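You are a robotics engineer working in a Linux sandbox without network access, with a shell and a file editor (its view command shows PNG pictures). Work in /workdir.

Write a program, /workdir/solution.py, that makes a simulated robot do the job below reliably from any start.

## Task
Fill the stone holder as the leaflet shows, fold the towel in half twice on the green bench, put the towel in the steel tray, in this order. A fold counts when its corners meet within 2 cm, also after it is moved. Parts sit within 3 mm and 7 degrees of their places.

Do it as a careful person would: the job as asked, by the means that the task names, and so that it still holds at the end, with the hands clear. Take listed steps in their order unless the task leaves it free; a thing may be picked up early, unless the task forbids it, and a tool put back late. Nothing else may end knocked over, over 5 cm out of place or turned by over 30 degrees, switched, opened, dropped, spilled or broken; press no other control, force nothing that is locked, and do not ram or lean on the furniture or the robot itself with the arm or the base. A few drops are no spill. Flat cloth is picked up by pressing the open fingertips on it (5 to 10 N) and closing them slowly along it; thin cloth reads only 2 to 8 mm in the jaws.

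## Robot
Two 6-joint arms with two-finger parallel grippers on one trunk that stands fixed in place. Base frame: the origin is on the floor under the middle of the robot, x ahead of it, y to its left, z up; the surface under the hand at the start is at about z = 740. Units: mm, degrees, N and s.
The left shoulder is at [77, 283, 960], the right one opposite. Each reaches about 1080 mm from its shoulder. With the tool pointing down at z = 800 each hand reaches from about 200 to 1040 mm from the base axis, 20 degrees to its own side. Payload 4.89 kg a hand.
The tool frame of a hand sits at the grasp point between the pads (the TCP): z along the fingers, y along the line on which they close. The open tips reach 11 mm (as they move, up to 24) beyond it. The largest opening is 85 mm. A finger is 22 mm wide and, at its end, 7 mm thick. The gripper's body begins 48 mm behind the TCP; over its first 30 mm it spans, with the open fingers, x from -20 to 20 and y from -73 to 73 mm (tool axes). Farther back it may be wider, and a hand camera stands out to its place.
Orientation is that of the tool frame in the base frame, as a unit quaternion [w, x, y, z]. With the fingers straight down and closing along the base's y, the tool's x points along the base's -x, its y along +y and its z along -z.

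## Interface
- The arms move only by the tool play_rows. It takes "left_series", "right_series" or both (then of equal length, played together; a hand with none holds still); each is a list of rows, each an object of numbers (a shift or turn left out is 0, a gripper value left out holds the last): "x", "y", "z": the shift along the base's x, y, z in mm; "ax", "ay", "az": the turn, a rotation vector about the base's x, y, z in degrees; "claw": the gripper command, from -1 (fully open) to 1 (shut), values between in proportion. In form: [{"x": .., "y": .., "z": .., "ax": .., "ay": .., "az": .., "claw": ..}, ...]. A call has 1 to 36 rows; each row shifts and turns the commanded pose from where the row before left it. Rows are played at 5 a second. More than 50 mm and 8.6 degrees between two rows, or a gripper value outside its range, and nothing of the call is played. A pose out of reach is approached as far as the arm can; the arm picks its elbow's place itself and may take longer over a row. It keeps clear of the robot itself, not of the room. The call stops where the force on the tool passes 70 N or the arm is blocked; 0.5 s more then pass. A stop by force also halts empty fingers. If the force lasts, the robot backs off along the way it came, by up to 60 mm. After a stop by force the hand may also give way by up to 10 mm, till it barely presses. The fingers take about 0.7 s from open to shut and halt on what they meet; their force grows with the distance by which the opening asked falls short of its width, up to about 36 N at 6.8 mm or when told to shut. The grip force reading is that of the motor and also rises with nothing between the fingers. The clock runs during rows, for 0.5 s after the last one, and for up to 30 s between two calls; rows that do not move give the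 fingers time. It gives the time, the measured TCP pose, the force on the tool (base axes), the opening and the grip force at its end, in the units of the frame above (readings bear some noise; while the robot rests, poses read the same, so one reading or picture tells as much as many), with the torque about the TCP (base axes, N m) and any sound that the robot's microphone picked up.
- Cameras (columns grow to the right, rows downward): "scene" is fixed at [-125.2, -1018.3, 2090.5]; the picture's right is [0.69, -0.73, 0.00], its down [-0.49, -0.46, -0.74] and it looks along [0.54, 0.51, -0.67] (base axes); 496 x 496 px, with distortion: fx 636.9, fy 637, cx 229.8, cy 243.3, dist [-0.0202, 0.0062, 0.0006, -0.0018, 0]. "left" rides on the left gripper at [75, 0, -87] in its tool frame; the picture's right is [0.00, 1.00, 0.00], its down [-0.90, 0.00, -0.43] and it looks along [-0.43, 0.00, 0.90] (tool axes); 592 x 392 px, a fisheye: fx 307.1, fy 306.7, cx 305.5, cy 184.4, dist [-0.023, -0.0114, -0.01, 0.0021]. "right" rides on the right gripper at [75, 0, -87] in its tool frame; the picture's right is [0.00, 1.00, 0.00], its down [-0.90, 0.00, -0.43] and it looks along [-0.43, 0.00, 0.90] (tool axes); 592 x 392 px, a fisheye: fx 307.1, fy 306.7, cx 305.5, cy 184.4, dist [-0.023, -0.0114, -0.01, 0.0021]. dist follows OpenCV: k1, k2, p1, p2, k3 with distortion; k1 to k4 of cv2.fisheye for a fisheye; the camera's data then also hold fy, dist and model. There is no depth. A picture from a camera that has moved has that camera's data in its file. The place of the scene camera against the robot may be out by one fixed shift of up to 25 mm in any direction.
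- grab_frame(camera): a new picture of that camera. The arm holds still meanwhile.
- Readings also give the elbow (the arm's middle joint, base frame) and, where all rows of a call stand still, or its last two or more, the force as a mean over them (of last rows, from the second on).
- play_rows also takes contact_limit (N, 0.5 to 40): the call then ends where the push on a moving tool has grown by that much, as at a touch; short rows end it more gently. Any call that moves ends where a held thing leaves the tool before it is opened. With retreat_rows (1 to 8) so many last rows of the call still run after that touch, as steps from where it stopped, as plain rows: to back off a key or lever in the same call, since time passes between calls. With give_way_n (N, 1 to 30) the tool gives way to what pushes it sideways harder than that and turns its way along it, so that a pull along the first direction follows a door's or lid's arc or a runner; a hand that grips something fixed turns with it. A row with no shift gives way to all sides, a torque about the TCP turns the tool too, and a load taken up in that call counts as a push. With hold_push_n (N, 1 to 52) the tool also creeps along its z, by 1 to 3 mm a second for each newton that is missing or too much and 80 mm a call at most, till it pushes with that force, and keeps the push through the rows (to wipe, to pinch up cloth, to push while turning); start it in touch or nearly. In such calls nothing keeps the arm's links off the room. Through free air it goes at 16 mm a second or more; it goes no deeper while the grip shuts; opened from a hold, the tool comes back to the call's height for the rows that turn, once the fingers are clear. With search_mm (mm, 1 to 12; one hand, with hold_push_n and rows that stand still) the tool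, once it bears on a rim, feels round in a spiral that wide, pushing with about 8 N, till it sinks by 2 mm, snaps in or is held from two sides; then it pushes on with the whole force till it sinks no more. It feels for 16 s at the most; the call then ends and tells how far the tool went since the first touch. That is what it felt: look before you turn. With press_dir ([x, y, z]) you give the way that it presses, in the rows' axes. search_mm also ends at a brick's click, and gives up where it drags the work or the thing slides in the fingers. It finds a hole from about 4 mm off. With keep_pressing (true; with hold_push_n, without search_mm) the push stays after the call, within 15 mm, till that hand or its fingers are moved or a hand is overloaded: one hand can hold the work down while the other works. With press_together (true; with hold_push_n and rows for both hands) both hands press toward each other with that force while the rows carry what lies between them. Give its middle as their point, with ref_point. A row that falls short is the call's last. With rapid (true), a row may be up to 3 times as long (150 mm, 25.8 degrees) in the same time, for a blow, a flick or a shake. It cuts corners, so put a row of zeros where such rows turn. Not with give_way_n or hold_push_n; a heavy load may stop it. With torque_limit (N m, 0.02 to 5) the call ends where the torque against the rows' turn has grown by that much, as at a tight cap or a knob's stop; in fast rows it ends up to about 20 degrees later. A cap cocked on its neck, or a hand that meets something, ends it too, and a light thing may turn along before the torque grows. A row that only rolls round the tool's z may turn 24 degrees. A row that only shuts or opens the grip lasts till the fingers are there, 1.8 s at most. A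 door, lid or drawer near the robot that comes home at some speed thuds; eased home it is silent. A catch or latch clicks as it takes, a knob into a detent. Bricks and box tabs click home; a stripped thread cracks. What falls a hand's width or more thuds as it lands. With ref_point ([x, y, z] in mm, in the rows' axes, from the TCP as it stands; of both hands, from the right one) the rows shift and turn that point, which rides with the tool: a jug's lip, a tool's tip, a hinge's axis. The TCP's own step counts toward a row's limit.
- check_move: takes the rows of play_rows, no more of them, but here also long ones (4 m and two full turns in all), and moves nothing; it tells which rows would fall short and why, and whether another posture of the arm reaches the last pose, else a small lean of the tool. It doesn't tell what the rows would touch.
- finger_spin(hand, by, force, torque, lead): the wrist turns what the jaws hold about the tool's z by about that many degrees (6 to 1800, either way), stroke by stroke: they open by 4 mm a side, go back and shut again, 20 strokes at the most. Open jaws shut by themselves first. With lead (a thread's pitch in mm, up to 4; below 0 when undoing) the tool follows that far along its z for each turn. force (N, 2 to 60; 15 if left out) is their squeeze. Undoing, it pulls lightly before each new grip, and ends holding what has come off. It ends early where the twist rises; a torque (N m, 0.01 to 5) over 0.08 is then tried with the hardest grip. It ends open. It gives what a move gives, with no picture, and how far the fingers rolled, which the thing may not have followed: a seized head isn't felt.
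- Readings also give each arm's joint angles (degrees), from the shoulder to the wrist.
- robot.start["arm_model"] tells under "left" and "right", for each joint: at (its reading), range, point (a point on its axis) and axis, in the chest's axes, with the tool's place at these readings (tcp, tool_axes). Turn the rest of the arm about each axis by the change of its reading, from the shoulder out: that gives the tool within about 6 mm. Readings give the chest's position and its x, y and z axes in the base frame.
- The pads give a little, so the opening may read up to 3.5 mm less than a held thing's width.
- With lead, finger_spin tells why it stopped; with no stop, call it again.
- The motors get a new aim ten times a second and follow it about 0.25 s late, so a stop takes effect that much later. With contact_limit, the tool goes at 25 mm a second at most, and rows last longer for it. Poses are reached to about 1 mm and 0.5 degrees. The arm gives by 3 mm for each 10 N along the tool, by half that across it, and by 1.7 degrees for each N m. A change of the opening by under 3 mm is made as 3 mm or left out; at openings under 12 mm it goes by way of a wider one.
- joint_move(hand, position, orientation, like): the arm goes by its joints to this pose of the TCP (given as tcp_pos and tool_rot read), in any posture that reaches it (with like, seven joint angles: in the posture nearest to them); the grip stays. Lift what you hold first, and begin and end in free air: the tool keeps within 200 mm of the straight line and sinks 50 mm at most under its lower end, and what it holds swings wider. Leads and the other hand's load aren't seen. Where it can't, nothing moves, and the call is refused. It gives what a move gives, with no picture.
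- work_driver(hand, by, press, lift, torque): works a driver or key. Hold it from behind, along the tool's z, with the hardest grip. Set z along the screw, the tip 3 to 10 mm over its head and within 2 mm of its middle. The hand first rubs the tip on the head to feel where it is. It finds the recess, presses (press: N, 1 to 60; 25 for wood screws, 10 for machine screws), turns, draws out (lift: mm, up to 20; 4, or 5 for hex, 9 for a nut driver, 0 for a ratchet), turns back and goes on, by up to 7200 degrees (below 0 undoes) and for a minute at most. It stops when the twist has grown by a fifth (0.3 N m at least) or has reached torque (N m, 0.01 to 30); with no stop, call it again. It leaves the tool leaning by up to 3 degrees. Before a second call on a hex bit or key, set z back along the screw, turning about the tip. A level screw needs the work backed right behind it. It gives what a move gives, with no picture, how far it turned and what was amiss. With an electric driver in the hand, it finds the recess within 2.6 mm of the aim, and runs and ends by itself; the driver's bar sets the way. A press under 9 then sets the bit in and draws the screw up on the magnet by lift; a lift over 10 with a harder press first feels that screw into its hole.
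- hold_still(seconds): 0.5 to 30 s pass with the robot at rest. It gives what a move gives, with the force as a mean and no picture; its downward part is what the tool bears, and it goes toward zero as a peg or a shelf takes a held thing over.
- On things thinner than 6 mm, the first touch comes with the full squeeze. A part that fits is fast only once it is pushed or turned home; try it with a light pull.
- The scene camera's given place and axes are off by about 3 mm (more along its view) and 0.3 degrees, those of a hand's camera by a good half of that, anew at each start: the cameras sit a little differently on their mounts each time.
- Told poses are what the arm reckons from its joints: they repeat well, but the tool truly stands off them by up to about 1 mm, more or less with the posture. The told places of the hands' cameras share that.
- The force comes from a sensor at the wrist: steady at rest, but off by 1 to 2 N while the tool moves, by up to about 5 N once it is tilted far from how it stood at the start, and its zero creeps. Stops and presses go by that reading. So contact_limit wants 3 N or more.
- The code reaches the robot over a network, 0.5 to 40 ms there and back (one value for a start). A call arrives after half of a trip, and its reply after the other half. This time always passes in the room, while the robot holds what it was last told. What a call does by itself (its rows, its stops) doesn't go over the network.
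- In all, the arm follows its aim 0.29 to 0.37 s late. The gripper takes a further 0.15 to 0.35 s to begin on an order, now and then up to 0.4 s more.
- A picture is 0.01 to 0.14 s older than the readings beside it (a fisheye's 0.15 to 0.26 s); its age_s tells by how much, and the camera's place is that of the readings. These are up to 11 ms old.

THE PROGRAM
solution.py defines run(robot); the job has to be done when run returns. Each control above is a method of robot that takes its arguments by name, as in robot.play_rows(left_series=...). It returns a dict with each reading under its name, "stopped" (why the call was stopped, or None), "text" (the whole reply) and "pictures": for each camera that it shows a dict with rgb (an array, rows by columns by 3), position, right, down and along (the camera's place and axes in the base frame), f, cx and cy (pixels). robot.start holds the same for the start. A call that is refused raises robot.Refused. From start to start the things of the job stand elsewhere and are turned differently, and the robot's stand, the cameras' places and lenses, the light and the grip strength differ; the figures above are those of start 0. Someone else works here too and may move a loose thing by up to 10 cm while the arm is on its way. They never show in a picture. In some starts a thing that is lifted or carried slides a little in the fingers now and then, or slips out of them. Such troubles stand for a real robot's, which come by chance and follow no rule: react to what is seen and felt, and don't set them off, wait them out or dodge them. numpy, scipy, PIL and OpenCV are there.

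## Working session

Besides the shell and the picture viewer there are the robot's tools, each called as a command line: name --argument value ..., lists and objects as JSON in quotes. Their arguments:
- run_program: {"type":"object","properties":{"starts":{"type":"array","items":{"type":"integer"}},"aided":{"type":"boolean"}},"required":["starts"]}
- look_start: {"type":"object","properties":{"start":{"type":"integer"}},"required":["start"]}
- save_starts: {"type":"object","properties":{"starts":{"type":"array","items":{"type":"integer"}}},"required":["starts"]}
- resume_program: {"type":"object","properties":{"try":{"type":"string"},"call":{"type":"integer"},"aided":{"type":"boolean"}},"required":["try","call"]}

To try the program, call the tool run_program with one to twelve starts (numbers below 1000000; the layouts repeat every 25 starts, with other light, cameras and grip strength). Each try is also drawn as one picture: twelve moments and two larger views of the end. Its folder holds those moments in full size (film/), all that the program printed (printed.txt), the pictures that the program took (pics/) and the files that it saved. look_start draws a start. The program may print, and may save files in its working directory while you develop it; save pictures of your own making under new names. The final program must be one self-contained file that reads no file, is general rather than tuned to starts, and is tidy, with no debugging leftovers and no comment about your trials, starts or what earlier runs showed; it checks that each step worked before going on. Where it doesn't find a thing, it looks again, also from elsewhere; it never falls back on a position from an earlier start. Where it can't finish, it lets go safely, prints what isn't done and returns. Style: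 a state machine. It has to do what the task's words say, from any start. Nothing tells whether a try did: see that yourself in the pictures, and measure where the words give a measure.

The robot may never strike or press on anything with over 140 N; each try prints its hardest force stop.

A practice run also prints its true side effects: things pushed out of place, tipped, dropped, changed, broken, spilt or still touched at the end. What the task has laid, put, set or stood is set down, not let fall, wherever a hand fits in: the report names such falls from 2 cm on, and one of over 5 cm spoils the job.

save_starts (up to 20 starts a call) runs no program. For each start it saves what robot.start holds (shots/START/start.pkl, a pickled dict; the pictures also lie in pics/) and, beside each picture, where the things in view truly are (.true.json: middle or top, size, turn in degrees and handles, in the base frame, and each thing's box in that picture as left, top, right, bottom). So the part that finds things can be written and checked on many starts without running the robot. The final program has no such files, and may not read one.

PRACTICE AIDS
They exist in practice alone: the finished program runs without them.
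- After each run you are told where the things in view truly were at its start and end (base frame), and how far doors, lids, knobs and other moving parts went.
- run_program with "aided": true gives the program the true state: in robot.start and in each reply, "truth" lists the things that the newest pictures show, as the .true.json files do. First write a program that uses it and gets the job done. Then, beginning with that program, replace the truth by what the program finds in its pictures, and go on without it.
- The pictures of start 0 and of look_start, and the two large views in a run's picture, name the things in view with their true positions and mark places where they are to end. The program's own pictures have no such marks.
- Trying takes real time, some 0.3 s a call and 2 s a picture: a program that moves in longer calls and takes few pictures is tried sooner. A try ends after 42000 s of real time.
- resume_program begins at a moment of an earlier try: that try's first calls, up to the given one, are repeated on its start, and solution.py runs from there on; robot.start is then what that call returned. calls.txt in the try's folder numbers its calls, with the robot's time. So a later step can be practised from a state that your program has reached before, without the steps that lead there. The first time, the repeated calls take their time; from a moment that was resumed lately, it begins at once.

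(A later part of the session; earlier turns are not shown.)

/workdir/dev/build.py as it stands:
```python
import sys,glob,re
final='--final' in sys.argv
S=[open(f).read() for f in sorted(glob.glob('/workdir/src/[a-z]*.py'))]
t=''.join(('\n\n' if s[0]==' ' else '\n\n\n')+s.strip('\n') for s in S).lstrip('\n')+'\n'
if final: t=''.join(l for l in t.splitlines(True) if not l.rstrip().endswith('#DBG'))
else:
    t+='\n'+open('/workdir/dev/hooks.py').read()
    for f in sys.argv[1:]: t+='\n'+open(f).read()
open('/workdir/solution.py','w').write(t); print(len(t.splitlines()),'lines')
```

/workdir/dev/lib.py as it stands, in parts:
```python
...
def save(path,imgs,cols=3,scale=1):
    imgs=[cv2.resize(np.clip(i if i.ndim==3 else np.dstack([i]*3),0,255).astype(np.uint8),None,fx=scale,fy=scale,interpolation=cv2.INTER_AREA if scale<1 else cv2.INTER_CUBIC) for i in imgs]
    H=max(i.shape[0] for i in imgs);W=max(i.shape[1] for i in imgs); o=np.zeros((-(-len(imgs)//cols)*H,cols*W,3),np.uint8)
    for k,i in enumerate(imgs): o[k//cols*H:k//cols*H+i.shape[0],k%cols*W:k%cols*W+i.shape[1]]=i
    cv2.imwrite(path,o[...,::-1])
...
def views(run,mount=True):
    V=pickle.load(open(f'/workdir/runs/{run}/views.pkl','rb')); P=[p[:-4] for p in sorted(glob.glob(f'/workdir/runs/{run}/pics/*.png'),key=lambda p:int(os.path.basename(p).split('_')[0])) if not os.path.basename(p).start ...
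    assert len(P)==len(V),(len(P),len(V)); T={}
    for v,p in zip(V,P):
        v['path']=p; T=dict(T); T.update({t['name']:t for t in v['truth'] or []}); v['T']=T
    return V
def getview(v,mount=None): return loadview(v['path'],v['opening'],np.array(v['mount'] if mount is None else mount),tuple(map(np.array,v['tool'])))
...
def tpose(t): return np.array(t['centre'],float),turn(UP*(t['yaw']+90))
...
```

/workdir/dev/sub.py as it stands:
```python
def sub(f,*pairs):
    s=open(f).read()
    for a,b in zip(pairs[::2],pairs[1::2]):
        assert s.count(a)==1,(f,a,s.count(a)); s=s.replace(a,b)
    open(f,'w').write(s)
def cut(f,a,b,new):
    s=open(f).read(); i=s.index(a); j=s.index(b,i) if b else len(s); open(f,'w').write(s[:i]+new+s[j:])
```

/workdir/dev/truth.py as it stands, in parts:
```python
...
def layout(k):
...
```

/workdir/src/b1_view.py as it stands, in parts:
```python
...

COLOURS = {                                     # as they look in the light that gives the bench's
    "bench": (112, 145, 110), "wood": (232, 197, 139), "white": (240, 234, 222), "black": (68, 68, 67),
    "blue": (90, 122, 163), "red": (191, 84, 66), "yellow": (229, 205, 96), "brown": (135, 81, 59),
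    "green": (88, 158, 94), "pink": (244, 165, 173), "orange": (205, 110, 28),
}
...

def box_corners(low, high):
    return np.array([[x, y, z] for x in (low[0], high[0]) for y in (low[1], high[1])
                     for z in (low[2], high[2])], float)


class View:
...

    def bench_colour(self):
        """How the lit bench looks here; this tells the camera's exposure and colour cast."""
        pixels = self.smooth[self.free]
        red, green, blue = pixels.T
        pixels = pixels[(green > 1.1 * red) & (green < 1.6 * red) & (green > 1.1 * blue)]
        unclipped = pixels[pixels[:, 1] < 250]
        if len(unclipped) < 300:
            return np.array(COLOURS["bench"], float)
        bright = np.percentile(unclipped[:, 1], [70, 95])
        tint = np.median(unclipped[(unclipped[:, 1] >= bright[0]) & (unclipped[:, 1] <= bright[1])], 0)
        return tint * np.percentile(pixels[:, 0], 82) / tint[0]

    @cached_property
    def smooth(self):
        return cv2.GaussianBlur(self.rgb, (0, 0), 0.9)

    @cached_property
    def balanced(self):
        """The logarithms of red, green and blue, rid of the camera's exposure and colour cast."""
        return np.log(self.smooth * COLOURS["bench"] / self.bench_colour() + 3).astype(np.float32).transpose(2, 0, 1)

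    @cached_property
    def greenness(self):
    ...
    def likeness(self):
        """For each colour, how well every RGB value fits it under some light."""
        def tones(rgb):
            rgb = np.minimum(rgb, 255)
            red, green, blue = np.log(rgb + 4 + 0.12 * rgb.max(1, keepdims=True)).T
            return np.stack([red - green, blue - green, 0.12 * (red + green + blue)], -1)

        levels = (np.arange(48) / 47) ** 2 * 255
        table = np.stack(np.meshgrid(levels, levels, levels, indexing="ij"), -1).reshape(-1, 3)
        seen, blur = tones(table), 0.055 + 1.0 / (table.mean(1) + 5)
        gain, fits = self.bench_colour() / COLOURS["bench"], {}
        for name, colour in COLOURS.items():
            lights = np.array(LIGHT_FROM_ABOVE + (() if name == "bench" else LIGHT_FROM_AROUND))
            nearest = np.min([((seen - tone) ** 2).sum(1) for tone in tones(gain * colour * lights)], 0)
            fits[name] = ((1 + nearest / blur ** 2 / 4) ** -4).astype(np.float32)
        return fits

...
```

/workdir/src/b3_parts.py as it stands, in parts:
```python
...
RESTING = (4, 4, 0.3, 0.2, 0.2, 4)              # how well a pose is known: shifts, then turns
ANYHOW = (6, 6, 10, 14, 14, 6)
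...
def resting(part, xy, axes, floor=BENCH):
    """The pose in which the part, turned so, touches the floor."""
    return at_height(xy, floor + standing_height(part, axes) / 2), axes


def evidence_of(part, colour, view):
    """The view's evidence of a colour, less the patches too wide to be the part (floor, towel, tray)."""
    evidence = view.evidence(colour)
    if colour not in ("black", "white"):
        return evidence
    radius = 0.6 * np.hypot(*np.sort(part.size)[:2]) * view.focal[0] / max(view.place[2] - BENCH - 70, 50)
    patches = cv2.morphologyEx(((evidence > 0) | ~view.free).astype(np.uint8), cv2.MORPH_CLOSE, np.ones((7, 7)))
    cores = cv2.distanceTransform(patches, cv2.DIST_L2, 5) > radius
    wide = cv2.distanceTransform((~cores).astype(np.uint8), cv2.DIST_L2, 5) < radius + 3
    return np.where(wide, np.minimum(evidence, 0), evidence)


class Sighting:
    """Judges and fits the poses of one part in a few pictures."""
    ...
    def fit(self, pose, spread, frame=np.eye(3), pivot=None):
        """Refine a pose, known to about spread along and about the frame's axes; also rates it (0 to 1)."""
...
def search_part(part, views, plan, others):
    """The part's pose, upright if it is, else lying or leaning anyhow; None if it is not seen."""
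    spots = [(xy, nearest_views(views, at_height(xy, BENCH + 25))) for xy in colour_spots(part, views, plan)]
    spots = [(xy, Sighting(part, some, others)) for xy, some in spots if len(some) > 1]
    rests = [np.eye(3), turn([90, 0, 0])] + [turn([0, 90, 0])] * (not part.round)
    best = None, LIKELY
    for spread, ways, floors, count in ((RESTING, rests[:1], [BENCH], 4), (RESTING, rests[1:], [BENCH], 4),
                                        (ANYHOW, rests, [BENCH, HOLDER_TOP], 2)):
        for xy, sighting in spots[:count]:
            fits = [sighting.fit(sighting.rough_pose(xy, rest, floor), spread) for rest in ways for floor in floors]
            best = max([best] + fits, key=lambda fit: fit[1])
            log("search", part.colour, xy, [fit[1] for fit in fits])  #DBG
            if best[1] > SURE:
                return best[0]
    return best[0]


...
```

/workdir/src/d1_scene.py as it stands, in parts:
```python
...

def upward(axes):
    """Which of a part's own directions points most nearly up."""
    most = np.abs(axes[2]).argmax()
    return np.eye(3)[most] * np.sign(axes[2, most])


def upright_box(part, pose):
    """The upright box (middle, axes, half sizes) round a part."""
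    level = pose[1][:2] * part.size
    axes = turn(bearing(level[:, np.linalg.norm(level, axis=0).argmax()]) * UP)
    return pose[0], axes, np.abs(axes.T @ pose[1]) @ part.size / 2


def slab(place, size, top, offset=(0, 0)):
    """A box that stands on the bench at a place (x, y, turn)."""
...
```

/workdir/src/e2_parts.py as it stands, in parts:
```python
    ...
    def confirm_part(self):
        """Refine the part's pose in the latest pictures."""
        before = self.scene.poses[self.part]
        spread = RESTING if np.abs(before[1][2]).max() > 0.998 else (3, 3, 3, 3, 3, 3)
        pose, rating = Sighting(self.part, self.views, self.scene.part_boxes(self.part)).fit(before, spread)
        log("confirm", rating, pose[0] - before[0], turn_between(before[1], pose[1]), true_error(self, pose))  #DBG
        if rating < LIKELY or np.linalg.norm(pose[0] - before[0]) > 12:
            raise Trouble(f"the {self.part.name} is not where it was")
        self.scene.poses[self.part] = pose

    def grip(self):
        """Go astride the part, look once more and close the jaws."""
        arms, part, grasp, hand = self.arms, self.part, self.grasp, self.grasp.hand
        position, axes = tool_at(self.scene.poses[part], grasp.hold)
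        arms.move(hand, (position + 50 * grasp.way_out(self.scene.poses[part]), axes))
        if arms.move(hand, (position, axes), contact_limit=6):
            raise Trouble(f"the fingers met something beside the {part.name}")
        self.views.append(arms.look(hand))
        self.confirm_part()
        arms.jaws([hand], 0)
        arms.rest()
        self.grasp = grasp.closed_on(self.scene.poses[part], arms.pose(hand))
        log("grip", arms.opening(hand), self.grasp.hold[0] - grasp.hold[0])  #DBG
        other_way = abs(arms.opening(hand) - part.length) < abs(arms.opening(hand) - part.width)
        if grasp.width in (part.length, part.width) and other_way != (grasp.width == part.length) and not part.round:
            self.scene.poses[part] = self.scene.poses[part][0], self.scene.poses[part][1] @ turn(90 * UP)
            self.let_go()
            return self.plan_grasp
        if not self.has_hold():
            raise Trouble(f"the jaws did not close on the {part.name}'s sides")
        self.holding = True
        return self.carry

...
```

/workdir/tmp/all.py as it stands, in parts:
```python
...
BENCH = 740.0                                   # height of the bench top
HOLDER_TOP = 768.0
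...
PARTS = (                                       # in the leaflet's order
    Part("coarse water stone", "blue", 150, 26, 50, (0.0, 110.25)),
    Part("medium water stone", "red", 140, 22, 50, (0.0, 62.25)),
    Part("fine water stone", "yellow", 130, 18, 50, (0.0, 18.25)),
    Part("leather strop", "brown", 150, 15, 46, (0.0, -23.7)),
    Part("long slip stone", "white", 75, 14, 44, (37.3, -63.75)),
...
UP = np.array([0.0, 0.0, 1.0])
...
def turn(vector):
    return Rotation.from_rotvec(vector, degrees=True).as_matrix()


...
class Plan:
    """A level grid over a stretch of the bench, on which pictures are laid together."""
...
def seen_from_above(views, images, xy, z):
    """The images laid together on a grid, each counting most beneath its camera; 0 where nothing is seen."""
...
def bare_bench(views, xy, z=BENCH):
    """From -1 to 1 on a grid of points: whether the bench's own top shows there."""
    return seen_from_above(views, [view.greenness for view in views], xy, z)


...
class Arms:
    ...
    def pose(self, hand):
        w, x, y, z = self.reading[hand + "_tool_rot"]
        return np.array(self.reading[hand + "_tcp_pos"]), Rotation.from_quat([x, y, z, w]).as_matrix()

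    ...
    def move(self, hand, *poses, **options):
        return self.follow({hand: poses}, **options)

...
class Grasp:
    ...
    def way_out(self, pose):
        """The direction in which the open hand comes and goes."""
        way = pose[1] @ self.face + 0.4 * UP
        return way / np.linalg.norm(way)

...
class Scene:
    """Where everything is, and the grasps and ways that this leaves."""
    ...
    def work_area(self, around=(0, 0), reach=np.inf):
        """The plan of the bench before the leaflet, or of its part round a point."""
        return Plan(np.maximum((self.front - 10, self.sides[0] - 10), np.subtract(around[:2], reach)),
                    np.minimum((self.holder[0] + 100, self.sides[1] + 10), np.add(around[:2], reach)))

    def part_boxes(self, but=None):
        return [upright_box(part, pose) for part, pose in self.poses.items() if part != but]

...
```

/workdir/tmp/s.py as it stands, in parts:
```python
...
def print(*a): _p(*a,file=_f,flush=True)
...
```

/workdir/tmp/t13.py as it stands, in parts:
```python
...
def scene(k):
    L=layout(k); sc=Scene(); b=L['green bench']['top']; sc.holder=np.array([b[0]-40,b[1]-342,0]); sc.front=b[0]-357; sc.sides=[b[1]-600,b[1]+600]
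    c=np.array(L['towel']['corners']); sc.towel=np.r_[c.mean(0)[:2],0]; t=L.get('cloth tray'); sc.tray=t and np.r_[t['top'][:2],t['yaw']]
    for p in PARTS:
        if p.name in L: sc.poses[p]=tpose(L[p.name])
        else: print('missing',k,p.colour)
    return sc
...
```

```bash
cd /workdir && export OMP_NUM_THREADS=1 && python3 - <<'E'
exec(open('dev/sub.py').read())
f='src/b1_view.py'
cut(f,'COLOURS = {','def box_corners','''COLOURS = {                                     # in full light and in the shade, where they look richer
    "bench": ((112, 145, 110), (112, 145, 115)), "wood": ((232, 197, 139), (246, 197, 129)),
    "white": ((240, 234, 222), (237, 234, 210)), "black": ((68, 68, 67), (66, 68, 68)),
    "blue": ((90, 122, 163), (98, 122, 159)), "red": ((191, 84, 66), (188, 84, 62)),
    "yellow": ((229, 205, 96), (249, 205, 86)), "brown": ((135, 81, 59), (126, 81, 57)),
    "green": ((88, 158, 94), (86, 158, 96)), "pink": ((244, 165, 173), (273, 165, 176)),
    "orange": ((205, 110, 28), (184, 110, 41)),
}
BENCH_GREEN = np.array(COLOURS["bench"][0], float)
LIGHT_FROM_ABOVE = ((1.03, 1.04, 1.03), (.93, .91, .91), (.77, .76, .75), (.62, .63, .62), (.6, .55, .54),
                    (.47, .47, .48), (.34, .35, .4), (.35, .34, .33), (.23, .24, .26), (.26, .24, .23), (.14, .15, .18))
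LIGHT_FROM_AROUND = ((1.31, 1.34, 1.29), (.46, .42, .38), (.33, .27, .2), (.24, .24, .2), (.27, .24, .12),
                     (.21, .15, .11), (.13, .12, .11), (.16, .11, .07))


''')
sub(f,'''    def bench_colour(self):
        """How the lit bench looks here; this tells the camera's exposure and colour cast."""''','''    @cached_property
    def gain(self):
        """The camera's exposure and colour cast, told by how the lit bench looks."""''',
'            return np.array(COLOURS["bench"], float)\n','            return np.ones(3)\n','return tint * np.percentile(pixels[:, 0], 82) / tint[0]','return tint * np.percentile(pixels[:, 0], 82) / tint[0] / BENCH_GREEN',
'self.smooth * COLOURS["bench"] / self.bench_colour() + 3','self.smooth / self.gain + 3',
'''        gain, fits = self.bench_colour() / COLOURS["bench"], {}
        for name, colour in COLOURS.items():
''','''        fits = {}
        for name, (lit, shaded) in COLOURS.items():
''','''            nearest = np.min([((seen - tone) ** 2).sum(1) for tone in tones(gain * colour * lights)], 0)
''','''            shade = np.clip((1 - lights.mean(1, keepdims=True)) / 0.6, 0, 1)
            looks = self.gain * lights * ((1 - shade) * lit + shade * shaded)
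            nearest = np.min([((seen - tone) ** 2).sum(1) for tone in tones(looks)], 0)
''')
sub('src/b3_parts.py','''    for spread, ways, floors, count in ((RESTING, rests[:1], [BENCH], 4), (RESTING, rests[1:], [BENCH], 4),
                                        (ANYHOW, rests, [BENCH, HOLDER_TOP], 2)):
''','''    for spread, ways, floors, count, trust in ((RESTING, rests[:1], [BENCH], 4, 1), (RESTING, rests[1:], [BENCH], 4, 0.9),
                                               (ANYHOW, rests, [BENCH, HOLDER_TOP], 2, 0.8)):
''','''            best = max([best] + fits, key=lambda fit: fit[1])
''','''            best = max([best] + [(pose, trust * rating) for pose, rating in fits], key=lambda fit: fit[1])
''')
sub('src/e2_parts.py','''        arms.move(hand, (position + 50 * grasp.way_out(self.scene.poses[part]), axes))
        if arms.move(hand, (position, axes), contact_limit=6):''','''        if arms.move(hand, (position, axes), contact_limit=6):''')
E
cat > tmp/t29.py <<'E'
exec(open('/workdir/dev/lib.py').read())
import re
def nums(l): return [float(x) for x in re.findall(r'-?\d+\.?\d*',l)]
sc=[]
def log(*a):
    if a[0]=='search': sc.append(max(a[3]))
for r in sys.argv[1:]:
    V=views(r); L=open(f'/workdir/runs/{r}/log.txt').read().splitlines(); Y=layout(int(r.split('start')[1])%25); m=[nums(l) for l in L if l.startswith('measured')][-2:]; t=nums([l for l in L if l.startswith('things')][-1])
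    ov=[getview(v,m[0][4:10]) for v in V[:4]]+[getview(v) for v in V if v['tag'].startswith('find_things')][:6]
    S=Scene(); S.holder=np.array(m[0][:3]); S.front,S.sides=t[0],t[1:3]; out=r[-3:]; T=[v for v in V if v['tag'].startswith('find_things')][-1]['T']
    for p in PARTS:
        sc.clear(); pose=search_part(p,ov,S.work_area(),S.part_boxes())
        if pose is None: out+=f' {p.colour[:3]} None'; continue
        S.poses[p]=pose; e=np.linalg.norm(pose[0]-T[p.name]['centre']); out+=f' {p.colour[:3]} {max(sc):.2f}'+(f'/{len(sc)}' if len(sc)>1 else '')+(f' ERR{e:.0f}' if e>3 else '')
    c=[]
    for x in V:
        w=x['tag'].split()
        if w[0] in('approach','grip') and w[1] in('white','pink','orange','black'):
            p=next(p for p in PARTS if p.colour==w[1]); now={t['name']:t for t in x['truth']}
            if p.name in now and now[p.name]['tilt']<2: c.append((Sighting(p,[getview(x)]).fit(tpose(now[p.name]),RESTING)[1],w[1]))
    print(out,'| confirm',[f'{a:.2f}{b[:2]}' for a,b in sorted(c)[:2]],flush=True)
E
(python3 tmp/t29.py 037_start255 037_start257 037_start266 033_start9 & python3 tmp/t29.py 037_start269 037_start270 037_start272 033_start160; wait)
```

```text
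269 blu 0.95 red 0.96 yel 0.95 bro 0.85 whi 0.91 gre 0.80 bla 0.89 pin 0.91 ora 0.90 | confirm ['0.73or', '0.76or']
255 blu 0.84 red 0.87 yel 0.88 bro 0.94 whi 0.91 gre 0.87 bla 0.60/10 pin 0.80 ora 0.77 | confirm ['0.75wh', '0.81bl']
270 blu 0.84 red 0.94 yel 0.89 bro 0.89 whi 0.89 gre 0.84 bla 0.85 pin 0.85 ora 0.89 | confirm ['0.70or', '0.78or']
257 blu 0.82 ERR4 red 0.84 yel 0.87 bro 0.87/2 whi 0.85/2 gre 0.75 bla 0.70 ERR3 pin 0.74 ERR3 ora 0.73 | confirm ['0.83bl', '0.83or']
272 blu 0.88 red 0.88 yel 0.95 bro 0.87 whi 0.76 gre 0.82 bla 0.81/10 pin 0.80/10 ora 0.86 | confirm ['0.59wh', '0.69or']
266 blu 0.75 red 0.92 yel 0.95 bro 0.94 whi 0.79 gre 0.79 bla 0.78/10 pin 0.71 ora 0.77 | confirm ['0.66wh', '0.75or']
rt9 blu 0.90 red 0.91 yel 0.82 bro 0.94 whi 0.82 gre 0.83 bla 0.87 pin 0.76 ora 0.86 | confirm ['0.78bl', '0.78or']
160 blu 0.85 red 0.92 yel 0.97 bro 0.93 whi 0.91 gre 0.89 bla 0.95 pin 0.91/3 ora 0.92 | confirm ['0.76or', '0.77bl']
```

```bash
cd /workdir && export OMP_NUM_THREADS=1 && python3 - <<'E'
exec(open('dev/sub.py').read())
sub('src/b3_parts.py','''def evidence_of(''','''def upward(axes):
    """Which of a part's own directions points most nearly up."""
    most = np.abs(axes[2]).argmax()
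    return np.eye(3)[most] * np.sign(axes[2, most])


def settled(part, pose):
    """A pose in which the part very nearly rests on the bench is taken for the one in which it does."""
    up = pose[1] @ upward(pose[1])
    level = resting(part, pose[0], turn(np.degrees(np.cross(up, UP))) @ pose[1])
    return level if up[2] > math.cos(math.radians(6)) and abs(level[0][2] - pose[0][2]) < 4 else pose


def evidence_of(''','''            best = max([best] + [(pose, trust * rating) for pose, rating in fits], key=lambda fit: fit[1])
''','''            pose, rating = max(fits, key=lambda fit: fit[1])
            if trust * rating > best[1]:
                best = settled(part, pose), trust * rating
''')
cut('src/d1_scene.py','def upward(','def upright_box','')
sub('src/e2_parts.py','''        self.scene.poses[self.part] = pose

''','''        self.scene.poses[self.part] = settled(self.part, pose)

''')
E
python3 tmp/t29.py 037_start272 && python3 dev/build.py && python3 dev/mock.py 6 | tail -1
```

```text
272 blu 0.88 red 0.89 yel 0.95 bro 0.87 whi 0.76 gre 0.82 bla 0.81/10 pin 0.80/10 ora 0.86 | confirm ['0.59wh', '0.69or']
1893 lines
mock ok t=133
```

run_program --starts '[301,303,304,308,311,324]' --aided true

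```text
start 301: the program ran to its end; ended at 789 s after 491 calls; force stops 0; side effects: none; picture: runs/045_start301/film.png
truly, at the start (base frame, mm): coarse water stone middle [699.0, -141.0, 765.0], turned 71.0 degrees; medium water stone middle [661.0, -208.0, 765.0], turned -88.0 degrees; fine water stone middle [740.0, -306.0, 765.0], turned 17.0 degrees; leather strop middle [617.0, -401.0, 763.0], turned 17.0 degrees; long slip stone middle [680.0, -445.0, 762.0], turned -5.0 degrees; short slip stone middle [845.0, -464.0, 762.0], turned 24.0 degrees; rubbing stone middle [778.0, 635.0, 767.0], turned 69.0 degrees; polishing bar middle [684.0, 283.0, 770.0], turned -54.0 degrees; honing oil flask middle [613.0, 435.0, 790.0], turned 148.0 degrees; towel middle [805.0, 80.0, 742.0], its own corners [[628.0, 236.0, 741.0], [628.0, -76.0, 741.0], [983.0, -75.0, 741.0], [983.0, 236.0, 742.0]], 96% lying open; green bench top [935.0, 80.0, 740.0], turned -90.0 degrees; cloth tray top [902.0, 448.0, 744.0], turned -78.0 degrees
truly, at the end (base frame, mm): coarse water stone middle [895.0, -152.0, 773.0], turned 90.0 degrees; medium water stone middle [896.0, -199.0, 773.0], turned -90.0 degrees; fine water stone middle [896.0, -243.0, 773.0], turned 90.0 degrees; leather strop middle [896.0, -285.0, 771.0], turned 90.0 degrees; long slip stone middle [932.0, -326.0, 770.0], turned -90.0 degrees; short slip stone middle [845.0, -326.0, 770.0], turned 90.0 degrees; rubbing stone middle [836.0, -370.0, 775.0], turned 90.0 degrees; polishing bar middle [892.0, -369.0, 778.0], turned -90.0 degrees; honing oil flask middle [951.0, -369.0, 798.0], turned 152.0 degrees; towel middle [898.0, 451.0, 748.0], its own corners [[838.0, 362.0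, 750.0], [829.0, 356.0, 745.0], [827.0, 355.0, 747.0], [826.0, 361.0, 749.0]], 26% lying open; green bench top [935.0, 80.0, 740.0], turned -90.0 degrees; cloth tray top [902.0, 448.0, 744.0], turned -78.0 degrees; wax tin middle [780.0, -800.0, 752.0], turned -90.0 degrees
Done: the holder is full, and the folded towel lies in the tray.

start 303: the program ran to its end; ended at 812 s after 511 calls; force stops 0; side effects: none; picture: runs/045_start303/film.png
truly, at the start (base frame, mm): coarse water stone middle [711.0, -235.0, 765.0], turned -86.0 degrees; medium water stone middle [721.0, -298.0, 765.0], turned -88.0 degrees; fine water stone middle [722.0, -398.0, 765.0], turned -108.0 degrees; leather strop middle [604.0, -446.0, 763.0], turned -12.0 degrees; long slip stone middle [659.0, -162.0, 762.0], turned 61.0 degrees; short slip stone middle [664.0, -475.0, 762.0], turned 8.0 degrees; rubbing stone middle [624.0, 239.0, 767.0], turned -179.0 degrees; polishing bar middle [672.0, 301.0, 770.0], turned 42.0 degrees; honing oil flask middle [695.0, 488.0, 790.0], turned 5.0 degrees; towel middle [805.0, 30.0, 742.0], its own corners [[628.0, 186.0, 741.0], [628.0, -126.0, 741.0], [983.0, -125.0, 741.0], [983.0, 186.0, 742.0]], 96% lying open; green bench top [935.0, 30.0, 740.0], turned -90.0 degrees; cloth tray top [913.0, 381.0, 744.0], turned -69.0 degrees; steel tray middle [913.0, 381.0, 751.0], turned -69.0 degrees
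truly, at the end (base frame, mm): coarse water stone middle [895.0, -201.0, 773.0], turned -90.0 degrees; medium water stone middle [896.0, -249.0, 773.0], turned -90.0 degrees; fine water stone middle [896.0, -294.0, 773.0], turned -90.0 degrees; leather strop middle [896.0, -336.0, 771.0], turned -90.0 degrees; long slip stone middle [933.0, -376.0, 770.0], turned 90.0 degrees; short slip stone middle [845.0, -376.0, 770.0], turned 90.0 degrees; rubbing stone middle [838.0, -419.0, 775.0], turned 90.0 degrees; polishing bar middle [894.0, -420.0, 778.0], turned -90.0 degrees; honing oil flask middle [952.0, -421.0, 798.0], turned 9.0 degrees; towel middle [906.0, 390.0, 748.0], its own corners [[846.0, 299.0, 751.0], [844.0, 291.0, 745.0], [842.0, 291.0, 747.0], [842.0, 296.0, 748.0]], 26% lying open; green bench top [935.0, 30.0, 740.0], turned -90.0 degrees; cloth tray top [913.0, 381.0, 744.0], turned -69.0 degrees
Done: the holder is full, and the folded towel lies in the tray.

start 304: the program ran to its end; ended at 791 s after 508 calls; force stops 0; side effects: none; picture: runs/045_start304/film.png
truly, at the start (base frame, mm): coarse water stone middle [689.0, -250.0, 765.0], turned 57.0 degrees; medium water stone middle [698.0, -341.0, 765.0], turned -84.0 degrees; fine water stone middle [772.0, -561.0, 765.0], turned 95.0 degrees; leather strop middle [708.0, -472.0, 763.0], turned -89.0 degrees; long slip stone middle [650.0, -526.0, 762.0], turned -127.0 degrees; short slip stone middle [716.0, -391.0, 762.0], turned -97.0 degrees; rubbing stone middle [607.0, 386.0, 767.0], turned -120.0 degrees; polishing bar middle [724.0, 458.0, 770.0], turned -51.0 degrees; honing oil flask middle [733.0, 316.0, 790.0], turned 17.0 degrees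; towel middle [805.0, -20.0, 742.0], its own corners [[628.0, 136.0, 741.0], [628.0, -176.0, 741.0], [983.0, -174.0, 741.0], [983.0, 136.0, 742.0]], 96% lying open; green bench top [935.0, -20.0, 740.0], turned -90.0 degrees; cloth tray top [911.0, 319.0, 744.0], turned -77.0 degrees
truly, at the end (base frame, mm): coarse water stone middle [895.0, -251.0, 773.0], turned 90.0 degrees; medium water stone middle [896.0, -300.0, 773.0], turned -90.0 degrees; fine water stone middle [896.0, -343.0, 773.0], turned 90.0 degrees; leather strop middle [896.0, -386.0, 771.0], turned -90.0 degrees; long slip stone middle [933.0, -425.0, 770.0], turned -90.0 degrees; short slip stone middle [846.0, -426.0, 770.0], turned -90.0 degrees; rubbing stone middle [836.0, -470.0, 775.0], turned -90.0 degrees; polishing bar middle [894.0, -469.0, 778.0], turned -90.0 degrees; honing oil flask middle [952.0, -471.0, 798.0], turned -12.0 degrees; towel middle [906.0, 328.0, 748.0], its own corners [[840.0, 240.0, 751.0], [833.0, 239.0, 745.0], [831.0, 238.0, 747.0], [835.0, 235.0, 748.0]], 26% lying open; green bench top [935.0, -20.0, 740.0], turned -90.0 degrees; cloth tray top [911.0, 319.0, 744.0], turned -77.0 degrees
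Done: the holder is full, and the folded towel lies in the tray.

start 308: the program ran to its end; ended at 770 s after 485 calls; force stops 0; side effects: none; picture: runs/045_start308/film.png
truly, at the start (base frame, mm): coarse water stone middle [703.0, -232.0, 765.0], turned -106.0 degrees; medium water stone middle [682.0, -317.0, 765.0], turned -94.0 degrees; fine water stone middle [714.0, -371.0, 765.0], turned -85.0 degrees; leather strop middle [706.0, -433.0, 763.0], turned -74.0 degrees; long slip stone middle [681.0, -506.0, 762.0], turned 110.0 degrees; short slip stone middle [790.0, -531.0, 762.0], turned 48.0 degrees; rubbing stone middle [666.0, 399.0, 767.0], turned 97.0 degrees; polishing bar middle [675.0, 282.0, 770.0], turned 49.0 degrees; honing oil flask middle [685.0, 495.0, 790.0], turned -154.0 degrees; towel middle [805.0, -20.0, 742.0], its own corners [[628.0, 136.0, 741.0], [628.0, -176.0, 741.0], [983.0, -174.0, 741.0], [983.0, 136.0, 742.0]], 96% lying open; green bench top [935.0, -20.0, 740.0], turned -90.0 degrees; cloth tray top [876.0, 325.0, 744.0], turned -103.0 degrees; steel tray middle [876.0, 325.0, 751.0], turned -103.0 degrees
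truly, at the end (base frame, mm): coarse water stone middle [895.0, -252.0, 773.0], turned -90.0 degrees; medium water stone middle [896.0, -301.0, 773.0], turned -90.0 degrees; fine water stone middle [896.0, -344.0, 773.0], turned -90.0 degrees; leather strop middle [896.0, -386.0, 771.0], turned -90.0 degrees; long slip stone middle [933.0, -425.0, 770.0], turned 90.0 degrees; short slip stone middle [846.0, -427.0, 770.0], turned 90.0 degrees; rubbing stone middle [838.0, -470.0, 775.0], turned 90.0 degrees; polishing bar middle [894.0, -470.0, 778.0], turned 90.0 degrees; honing oil flask middle [952.0, -470.0, 798.0], turned -147.0 degrees; towel middle [883.0, 323.0, 748.0], its own corners [[791.0, 265.0, 750.0], [786.0, 258.0, 745.0], [784.0, 259.0, 746.0], [786.0, 265.0, 748.0]], 26% lying open; green bench top [935.0, -20.0, 740.0], turned -90.0 degrees; cloth tray top [876.0, 325.0, 744.0], turned -103.0 degrees
Done: the holder is full, and the folded towel lies in the tray.

start 311: the program ran to its end; ended at 831 s after 536 calls; force stops 0; side effects: none; picture: runs/045_start311/film.png
truly, at the start (base frame, mm): coarse water stone middle [695.0, -219.0, 765.0], turned 110.0 degrees; medium water stone middle [707.0, -351.0, 765.0], turned -78.0 degrees; fine water stone middle [695.0, -552.0, 765.0], turned 119.0 degrees; leather strop middle [705.0, -420.0, 763.0], turned -75.0 degrees; long slip stone middle [818.0, -538.0, 762.0], turned -99.0 degrees; short slip stone middle [594.0, -472.0, 762.0], turned 169.0 degrees; rubbing stone middle [678.0, 388.0, 767.0], turned -78.0 degrees; polishing bar middle [667.0, 293.0, 770.0], turned -33.0 degrees; honing oil flask middle [697.0, 502.0, 790.0], turned 166.0 degrees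; towel middle [802.0, -7.0, 742.0], its own corners [[626.0, 150.0, 741.0], [625.0, -162.0, 741.0], [980.0, -162.0, 741.0], [980.0, 148.0, 742.0]], 96% lying open; green bench top [935.0, -20.0, 740.0], turned -90.0 degrees; cloth tray top [915.0, 361.0, 744.0], turned -102.0 degrees
truly, at the end (base frame, mm): coarse water stone middle [895.0, -251.0, 773.0], turned 90.0 degrees; medium water stone middle [895.0, -299.0, 773.0], turned -90.0 degrees; fine water stone middle [895.0, -343.0, 773.0], turned 90.0 degrees; leather strop middle [895.0, -385.0, 771.0], turned -90.0 degrees; long slip stone middle [933.0, -426.0, 770.0], turned -90.0 degrees; short slip stone middle [845.0, -425.0, 770.0], turned 90.0 degrees; rubbing stone middle [836.0, -469.0, 775.0], turned -90.0 degrees; polishing bar middle [893.0, -471.0, 778.0], turned -90.0 degrees; honing oil flask middle [950.0, -470.0, 798.0], turned 172.0 degrees; towel middle [915.0, 372.0, 747.0], its own corners [[819.0, 324.0, 751.0], [811.0, 321.0, 745.0], [809.0, 321.0, 747.0], [811.0, 321.0, 748.0]], 26% lying open; green bench top [935.0, -20.0, 740.0], turned -90.0 degrees; cloth tray top [915.0, 361.0, 744.0], turned -102.0 degrees
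Done: the holder is full, and the folded towel lies in the tray.

start 324: the program ran to its end; ended at 754 s after 474 calls; force stops 0; side effects: none; picture: runs/045_start324/film.png
truly, at the start (base frame, mm): coarse water stone middle [745.0, -226.0, 765.0], turned -83.0 degrees; medium water stone middle [741.0, -305.0, 765.0], turned -93.0 degrees; fine water stone middle [723.0, -533.0, 765.0], turned 99.0 degrees; leather strop middle [771.0, -436.0, 763.0], turned -52.0 degrees; long slip stone middle [696.0, -355.0, 762.0], turned -91.0 degrees; short slip stone middle [745.0, -162.0, 762.0], turned -23.0 degrees; rubbing stone middle [675.0, 264.0, 767.0], turned -63.0 degrees; polishing bar middle [733.0, 218.0, 770.0], turned -28.0 degrees; honing oil flask middle [673.0, 369.0, 790.0], turned -144.0 degrees; towel middle [855.0, 30.0, 742.0], its own corners [[678.0, 186.0, 741.0], [678.0, -126.0, 741.0], [1033.0, -125.0, 741.0], [1033.0, 186.0, 742.0]], 96% lying open; green bench top [985.0, 30.0, 740.0], turned -90.0 degrees; cloth tray top [933.0, 391.0, 744.0], turned -59.0 degrees
truly, at the end (base frame, mm): coarse water stone middle [945.0, -202.0, 773.0], turned -90.0 degrees; medium water stone middle [946.0, -250.0, 773.0], turned -90.0 degrees; fine water stone middle [946.0, -295.0, 773.0], turned 90.0 degrees; leather strop middle [946.0, -337.0, 771.0], turned -90.0 degrees; long slip stone middle [983.0, -377.0, 770.0], turned -90.0 degrees; short slip stone middle [896.0, -376.0, 770.0], turned -90.0 degrees; rubbing stone middle [888.0, -421.0, 775.0], turned -90.0 degrees; polishing bar middle [944.0, -420.0, 778.0], turned -89.0 degrees; honing oil flask middle [1002.0, -421.0, 798.0], turned -130.0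 degrees; towel middle [926.0, 390.0, 748.0], its own corners [[898.0, 284.0, 750.0], [890.0, 280.0, 745.0], [888.0, 279.0, 747.0], [891.0, 280.0, 748.0]], 26% lying open; green bench top [985.0, 30.0, 740.0], turned -90.0 degrees; cloth tray top [933.0, 391.0, 744.0], turned -59.0 degrees
Done: the holder is full, and the folded towel lies in the tray.
```

```bash
cd /workdir && python3 dev/sum.py 045
```

```text
045_start301 ins9 sd2 seek0 peck1 srch0 ts1 lu2 exp7 |f1 4,3 |f1 5,3 |tow 13(-5,4) |tow 12(-5,3) |end 13(-5,-6) [2205, 2205, 0] DONE
045_start303 ins9 sd2 seek0 peck1 srch0 ts2 lu2 exp0 |f1 4,3 |f1 5,2 |f1 4,3 |tow 9(-3,7) |tow 8(-3,6) |end 10(-2,-6) [2252, 2252, 0] DONE
045_start304 ins9 sd3 seek0 peck1 srch0 ts1 lu2 exp0 |f1 4,3 |f1 4,3 |tow 13(-6,8) |tow 11(-6,7) |end 10(-5,1) [3000, 3000, 0] DONE
045_start308 ins9 sd3 seek0 peck0 srch0 ts1 lu2 exp0 |f1 4,3 |f1 5,3 |tow 10(-1,6) |tow 8(-1,5) |end 10(-2,-7) [2727, 2727, 0] DONE
045_start311 ins9 sd2 seek0 peck1 srch0 ts2 lu3 exp0 |f1 4,2 |f1 3,3 |f1 3,3 |tow 12(-3,8) |tow 11(-3,7) |tow 12(-4,8) |end 11(-4,-3) [808, 808, 0] DONE
045_start324 ins9 sd1 seek0 peck1 srch1 ts1 lu2 exp0 |f1 4,3 |f1 5,3 |tow 12(-5,8) |tow 11(-5,7) |end 12(-6,-0) [2223, 2223, 0] DONE
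```

```bash
cd /workdir && export OMP_NUM_THREADS=1; python3 - <<'E'
import re,glob,numpy as np
def nums(l): return [float(x) for x in re.findall(r'-?\d+\.?\d*',l)]
for f in (0,1,2):
    A=[]
    for r in glob.glob('runs/037*')+glob.glob('runs/045*'):
        for l in open(r+'/log.txt'):
            if l.startswith(f'towel {f}'):
                c=np.reshape(nums(l)[1:9],(4,2)); A.append(np.linalg.norm(c-np.roll(c,-1,0),axis=1))
    A=np.array(A); print(f,len(A),A.min(0).round(),A.mean(0).round(),A.max(0).round())
E
python3 dev/build.py --final; awk 'length>120{print FILENAME": "FNR": "length}' solution.py | tr '\n' ' '; python3 -m pyflakes solution.py 2>&1 | head -5; python3 - <<'E'
import re,ast
s=open('/workdir/solution.py').read(); t=ast.parse(s)
names=[n.name for n in ast.walk(t) if isinstance(n,(ast.FunctionDef,ast.ClassDef))]+[x.id for n in t.body if isinstance(n,ast.Assign) for x in ast.walk(n.targets[0]) if isinstance(x,ast.Name)]
print([n for n in set(names) if len(re.findall(r'\b'+n+r'\b',s))<2])
E
```

```text
0 12 [354. 309. 355. 287.] [357. 311. 357. 309.] [359. 313. 358. 313.]
1 30 [178. 318. 177. 317.] [180. 320. 180. 319.] [182. 321. 182. 321.]
2 24 [182. 155. 179. 156.] [186. 159. 181. 159.] [190. 163. 185. 165.]
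1846 lines
solution.py: 780: 122 solution.py: 1006: 122 solution.py: 1091: 125 solution.py: 1109: 126 solution.py: 1119: 124 solution.py: 1141: 121 solution.py: 1146: 124 solution.py: 1301: 125 solution.py: 1705: 122 solution.py: 1837: 121 
python3.13: No module named pyflakes
[]
```

```bash
cd /workdir && export OMP_NUM_THREADS=1 && grep -h -A0 "^towel 0" runs/037*/log.txt runs/045*/log.txt | python3 -c "
import sys,re,numpy as np
for l in sys.stdin:
    n=[float(x) for x in re.findall(r'-?\d+\.?\d*',l)]; c=np.reshape(n[1:9],(4,2)); T=np.reshape(n[14:26],(4,3))[[1,2,3,0],:2]; print(np.linalg.norm(c-T,axis=1).round(),end=' ')
"; grep -H "^outline 0\|^middle" runs/045*/log.txt | cut -c10-90 | paste - - ; cat > tmp/t23.py <<'E'
exec(open('/workdir/dev/lib.py').read())
ims=[]
r=sys.argv[1]; V=[v for v in views(r) if v['tag'].startswith('see_towel')]; c=V[0]['T']['towel']['centre'][:2]
vs=[getview(v) for v in V[:4]]; plan=Plan(np.array(c)-230,np.array(c)+230); plan.xy=cv2.resize(plan.xy,None,fx=1.6,fy=1.6)
ims+=[np.dstack([seen_from_above(vs,[v.rgb[...,k].copy() for v in vs],plan.xy,742) for k in range(3)]),(bare_bench(vs,plan.xy,742)+1)*127,cv2.resize(vs[0].rgb,(368,244))]
save('tmp/s.png',ims,3,1)
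E
```

```text
[2. 1. 2. 2.] start301/log.txt:outline 0 [2.34 1.84 2.5 1.81]	start301/log.txt:middle [804.14 -69.38] [803.6 231.09] 130.24
start303/log.txt:outline 0 [0.99 1.09 0.96 1]	start303/log.txt:middle [806.89 -119.03] [806.79 181.31] 130.17
start304/log.txt:outline 0 [1.17 1.14 1.81 0.34]	start304/log.txt:middle [806.72 -169.32] [804.69 129.67] 129.5
start308/log.txt:outline 0 [0.63 1.28 1.32 0.57]	start308/log.txt:middle [807.2 -169.21] [806.38 130.43] 129.82
start311/log.txt:outline 0 [13.47 2.06 1.58 13.17]	start311/log.txt:middle [803.88 -155.94] [792.72 135.73] 125.94
start324/log.txt:outline 0 [1.49 1.5 1.65 0.76]	start324/log.txt:middle [856.66 -120.72] [856.02 178.15] 129.44Traceback (most recent call last):
  File "<string>", line 4, in <module>
    n=[float(x) for x in re.findall(r'-?\d+\.?\d*',l)]; c=np.reshape(n[1:9],(4,2)); T=np.reshape(n[14:26],(4,3))[[1,2,3,0],:2]; print(np.linalg.norm(c-T,axis=1).round(),end=' ')
                                                          ~~~~~~~~~~^^^^^^^^^^^^^^
    return _wrapfunc(a, 'reshape', shape, order=order)
    return _wrapit(obj, method, *args, **kwds)
    result = getattr(arr, method)(*args, **kwds)
ValueError: cannot reshape array of size 0 into shape (4,2)
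```

```bash
cd /workdir && export OMP_NUM_THREADS=1 && grep "^towel 0" runs/045_start311/log.txt | cut -c1-230; python3 tmp/t23.py 045_start311
```

```text
towel 0 [[626.89 -160.11] [980.88 -159.77] [969.7 152.18] [615.23 126.26]] [[798.18 -10.36 2.15] [354.47 299.38]] [TRUE [[614 124 741] [627 -165 741] [980 -163 741] [968 151 742]] top 762 spread 465.11 f1 355.03 353.01 outline [[6
```

View /workdir/tmp/s.png

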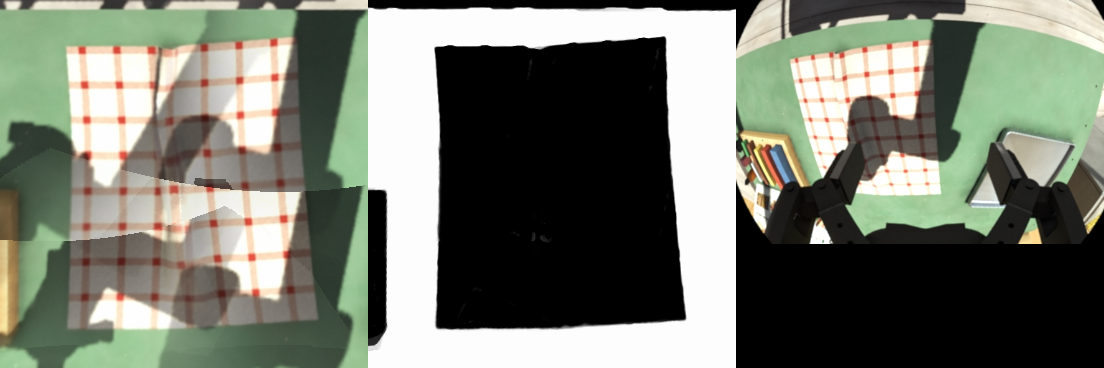

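```bash
cd /workdir && export OMP_NUM_THREADS=1 && python3 - <<'E'
exec(open('/workdir/dev/lib.py').read())
print([round(layout(k)['towel']['top_z']) for k in range(25)])
last=None
for v in views('045_start311'):
    t=[t for t in v['truth'] if t['name']=='towel']
    if t and (last is None or np.abs(np.array(t[0]['own_corners'])-last).max()>3):
        last=np.array(t[0]['own_corners']); print(v['tag'],last[0],t[0]['top_z'])
    if v['tag'].startswith('first'): break
E
grep -n "" runs/045_start311/log.txt | grep -A9 "STATE grip black" | grep -v VIEW | cut -c1-130 | head -12
```

```text
[759, 759, 759, 759, 759, 759, 759, 759, 759, 760, 759, 759, 759, 759, 759, 759, 759, 759, 759, 759, 759, 757, 759, 760, 759]
find_holder None [626. 150. 741.] 759.0
carry orange [614. 124. 741.] 762.0
309:STATE grip black
310:play left:[[675.9 389.8 789.9] 40 [0.2 -0.5 0]] 3 contact_limit:6   360.6
312:confirm 0.8 [0.09 0.04 0.47] [-0.01 0.1 -0.88] [TRUE-est [-0.39 -2.52 -0.97] tilt 0]
313:play left:[[676 389.6 789.3] 24 [0.2 -0.4 0.7]] 3    363.8
314:grip 24 [0.92 0 -0.87]
315:STATE carry black
316:play left:[[692.7 -185.9 806.3] 24 [1.1 0.5 -0.1]] 36    372.8
317:play left:[[682.4 -220.1 801.9] 24 [0.5 0.1 -0.6]] 2    373.8
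--
331:STATE grip black
332:play right:[[681.7 -218.2 789.9] 40 [-0.9 0.6 -0.1]] 3 contact_limit:6   394.3
334:confirm 0.89 [-0.03 -0.26 0.07] [-0.03 -0.19 -0.77] [TRUE-est [-0.95 -1.45 -0.57] tilt 0]
```

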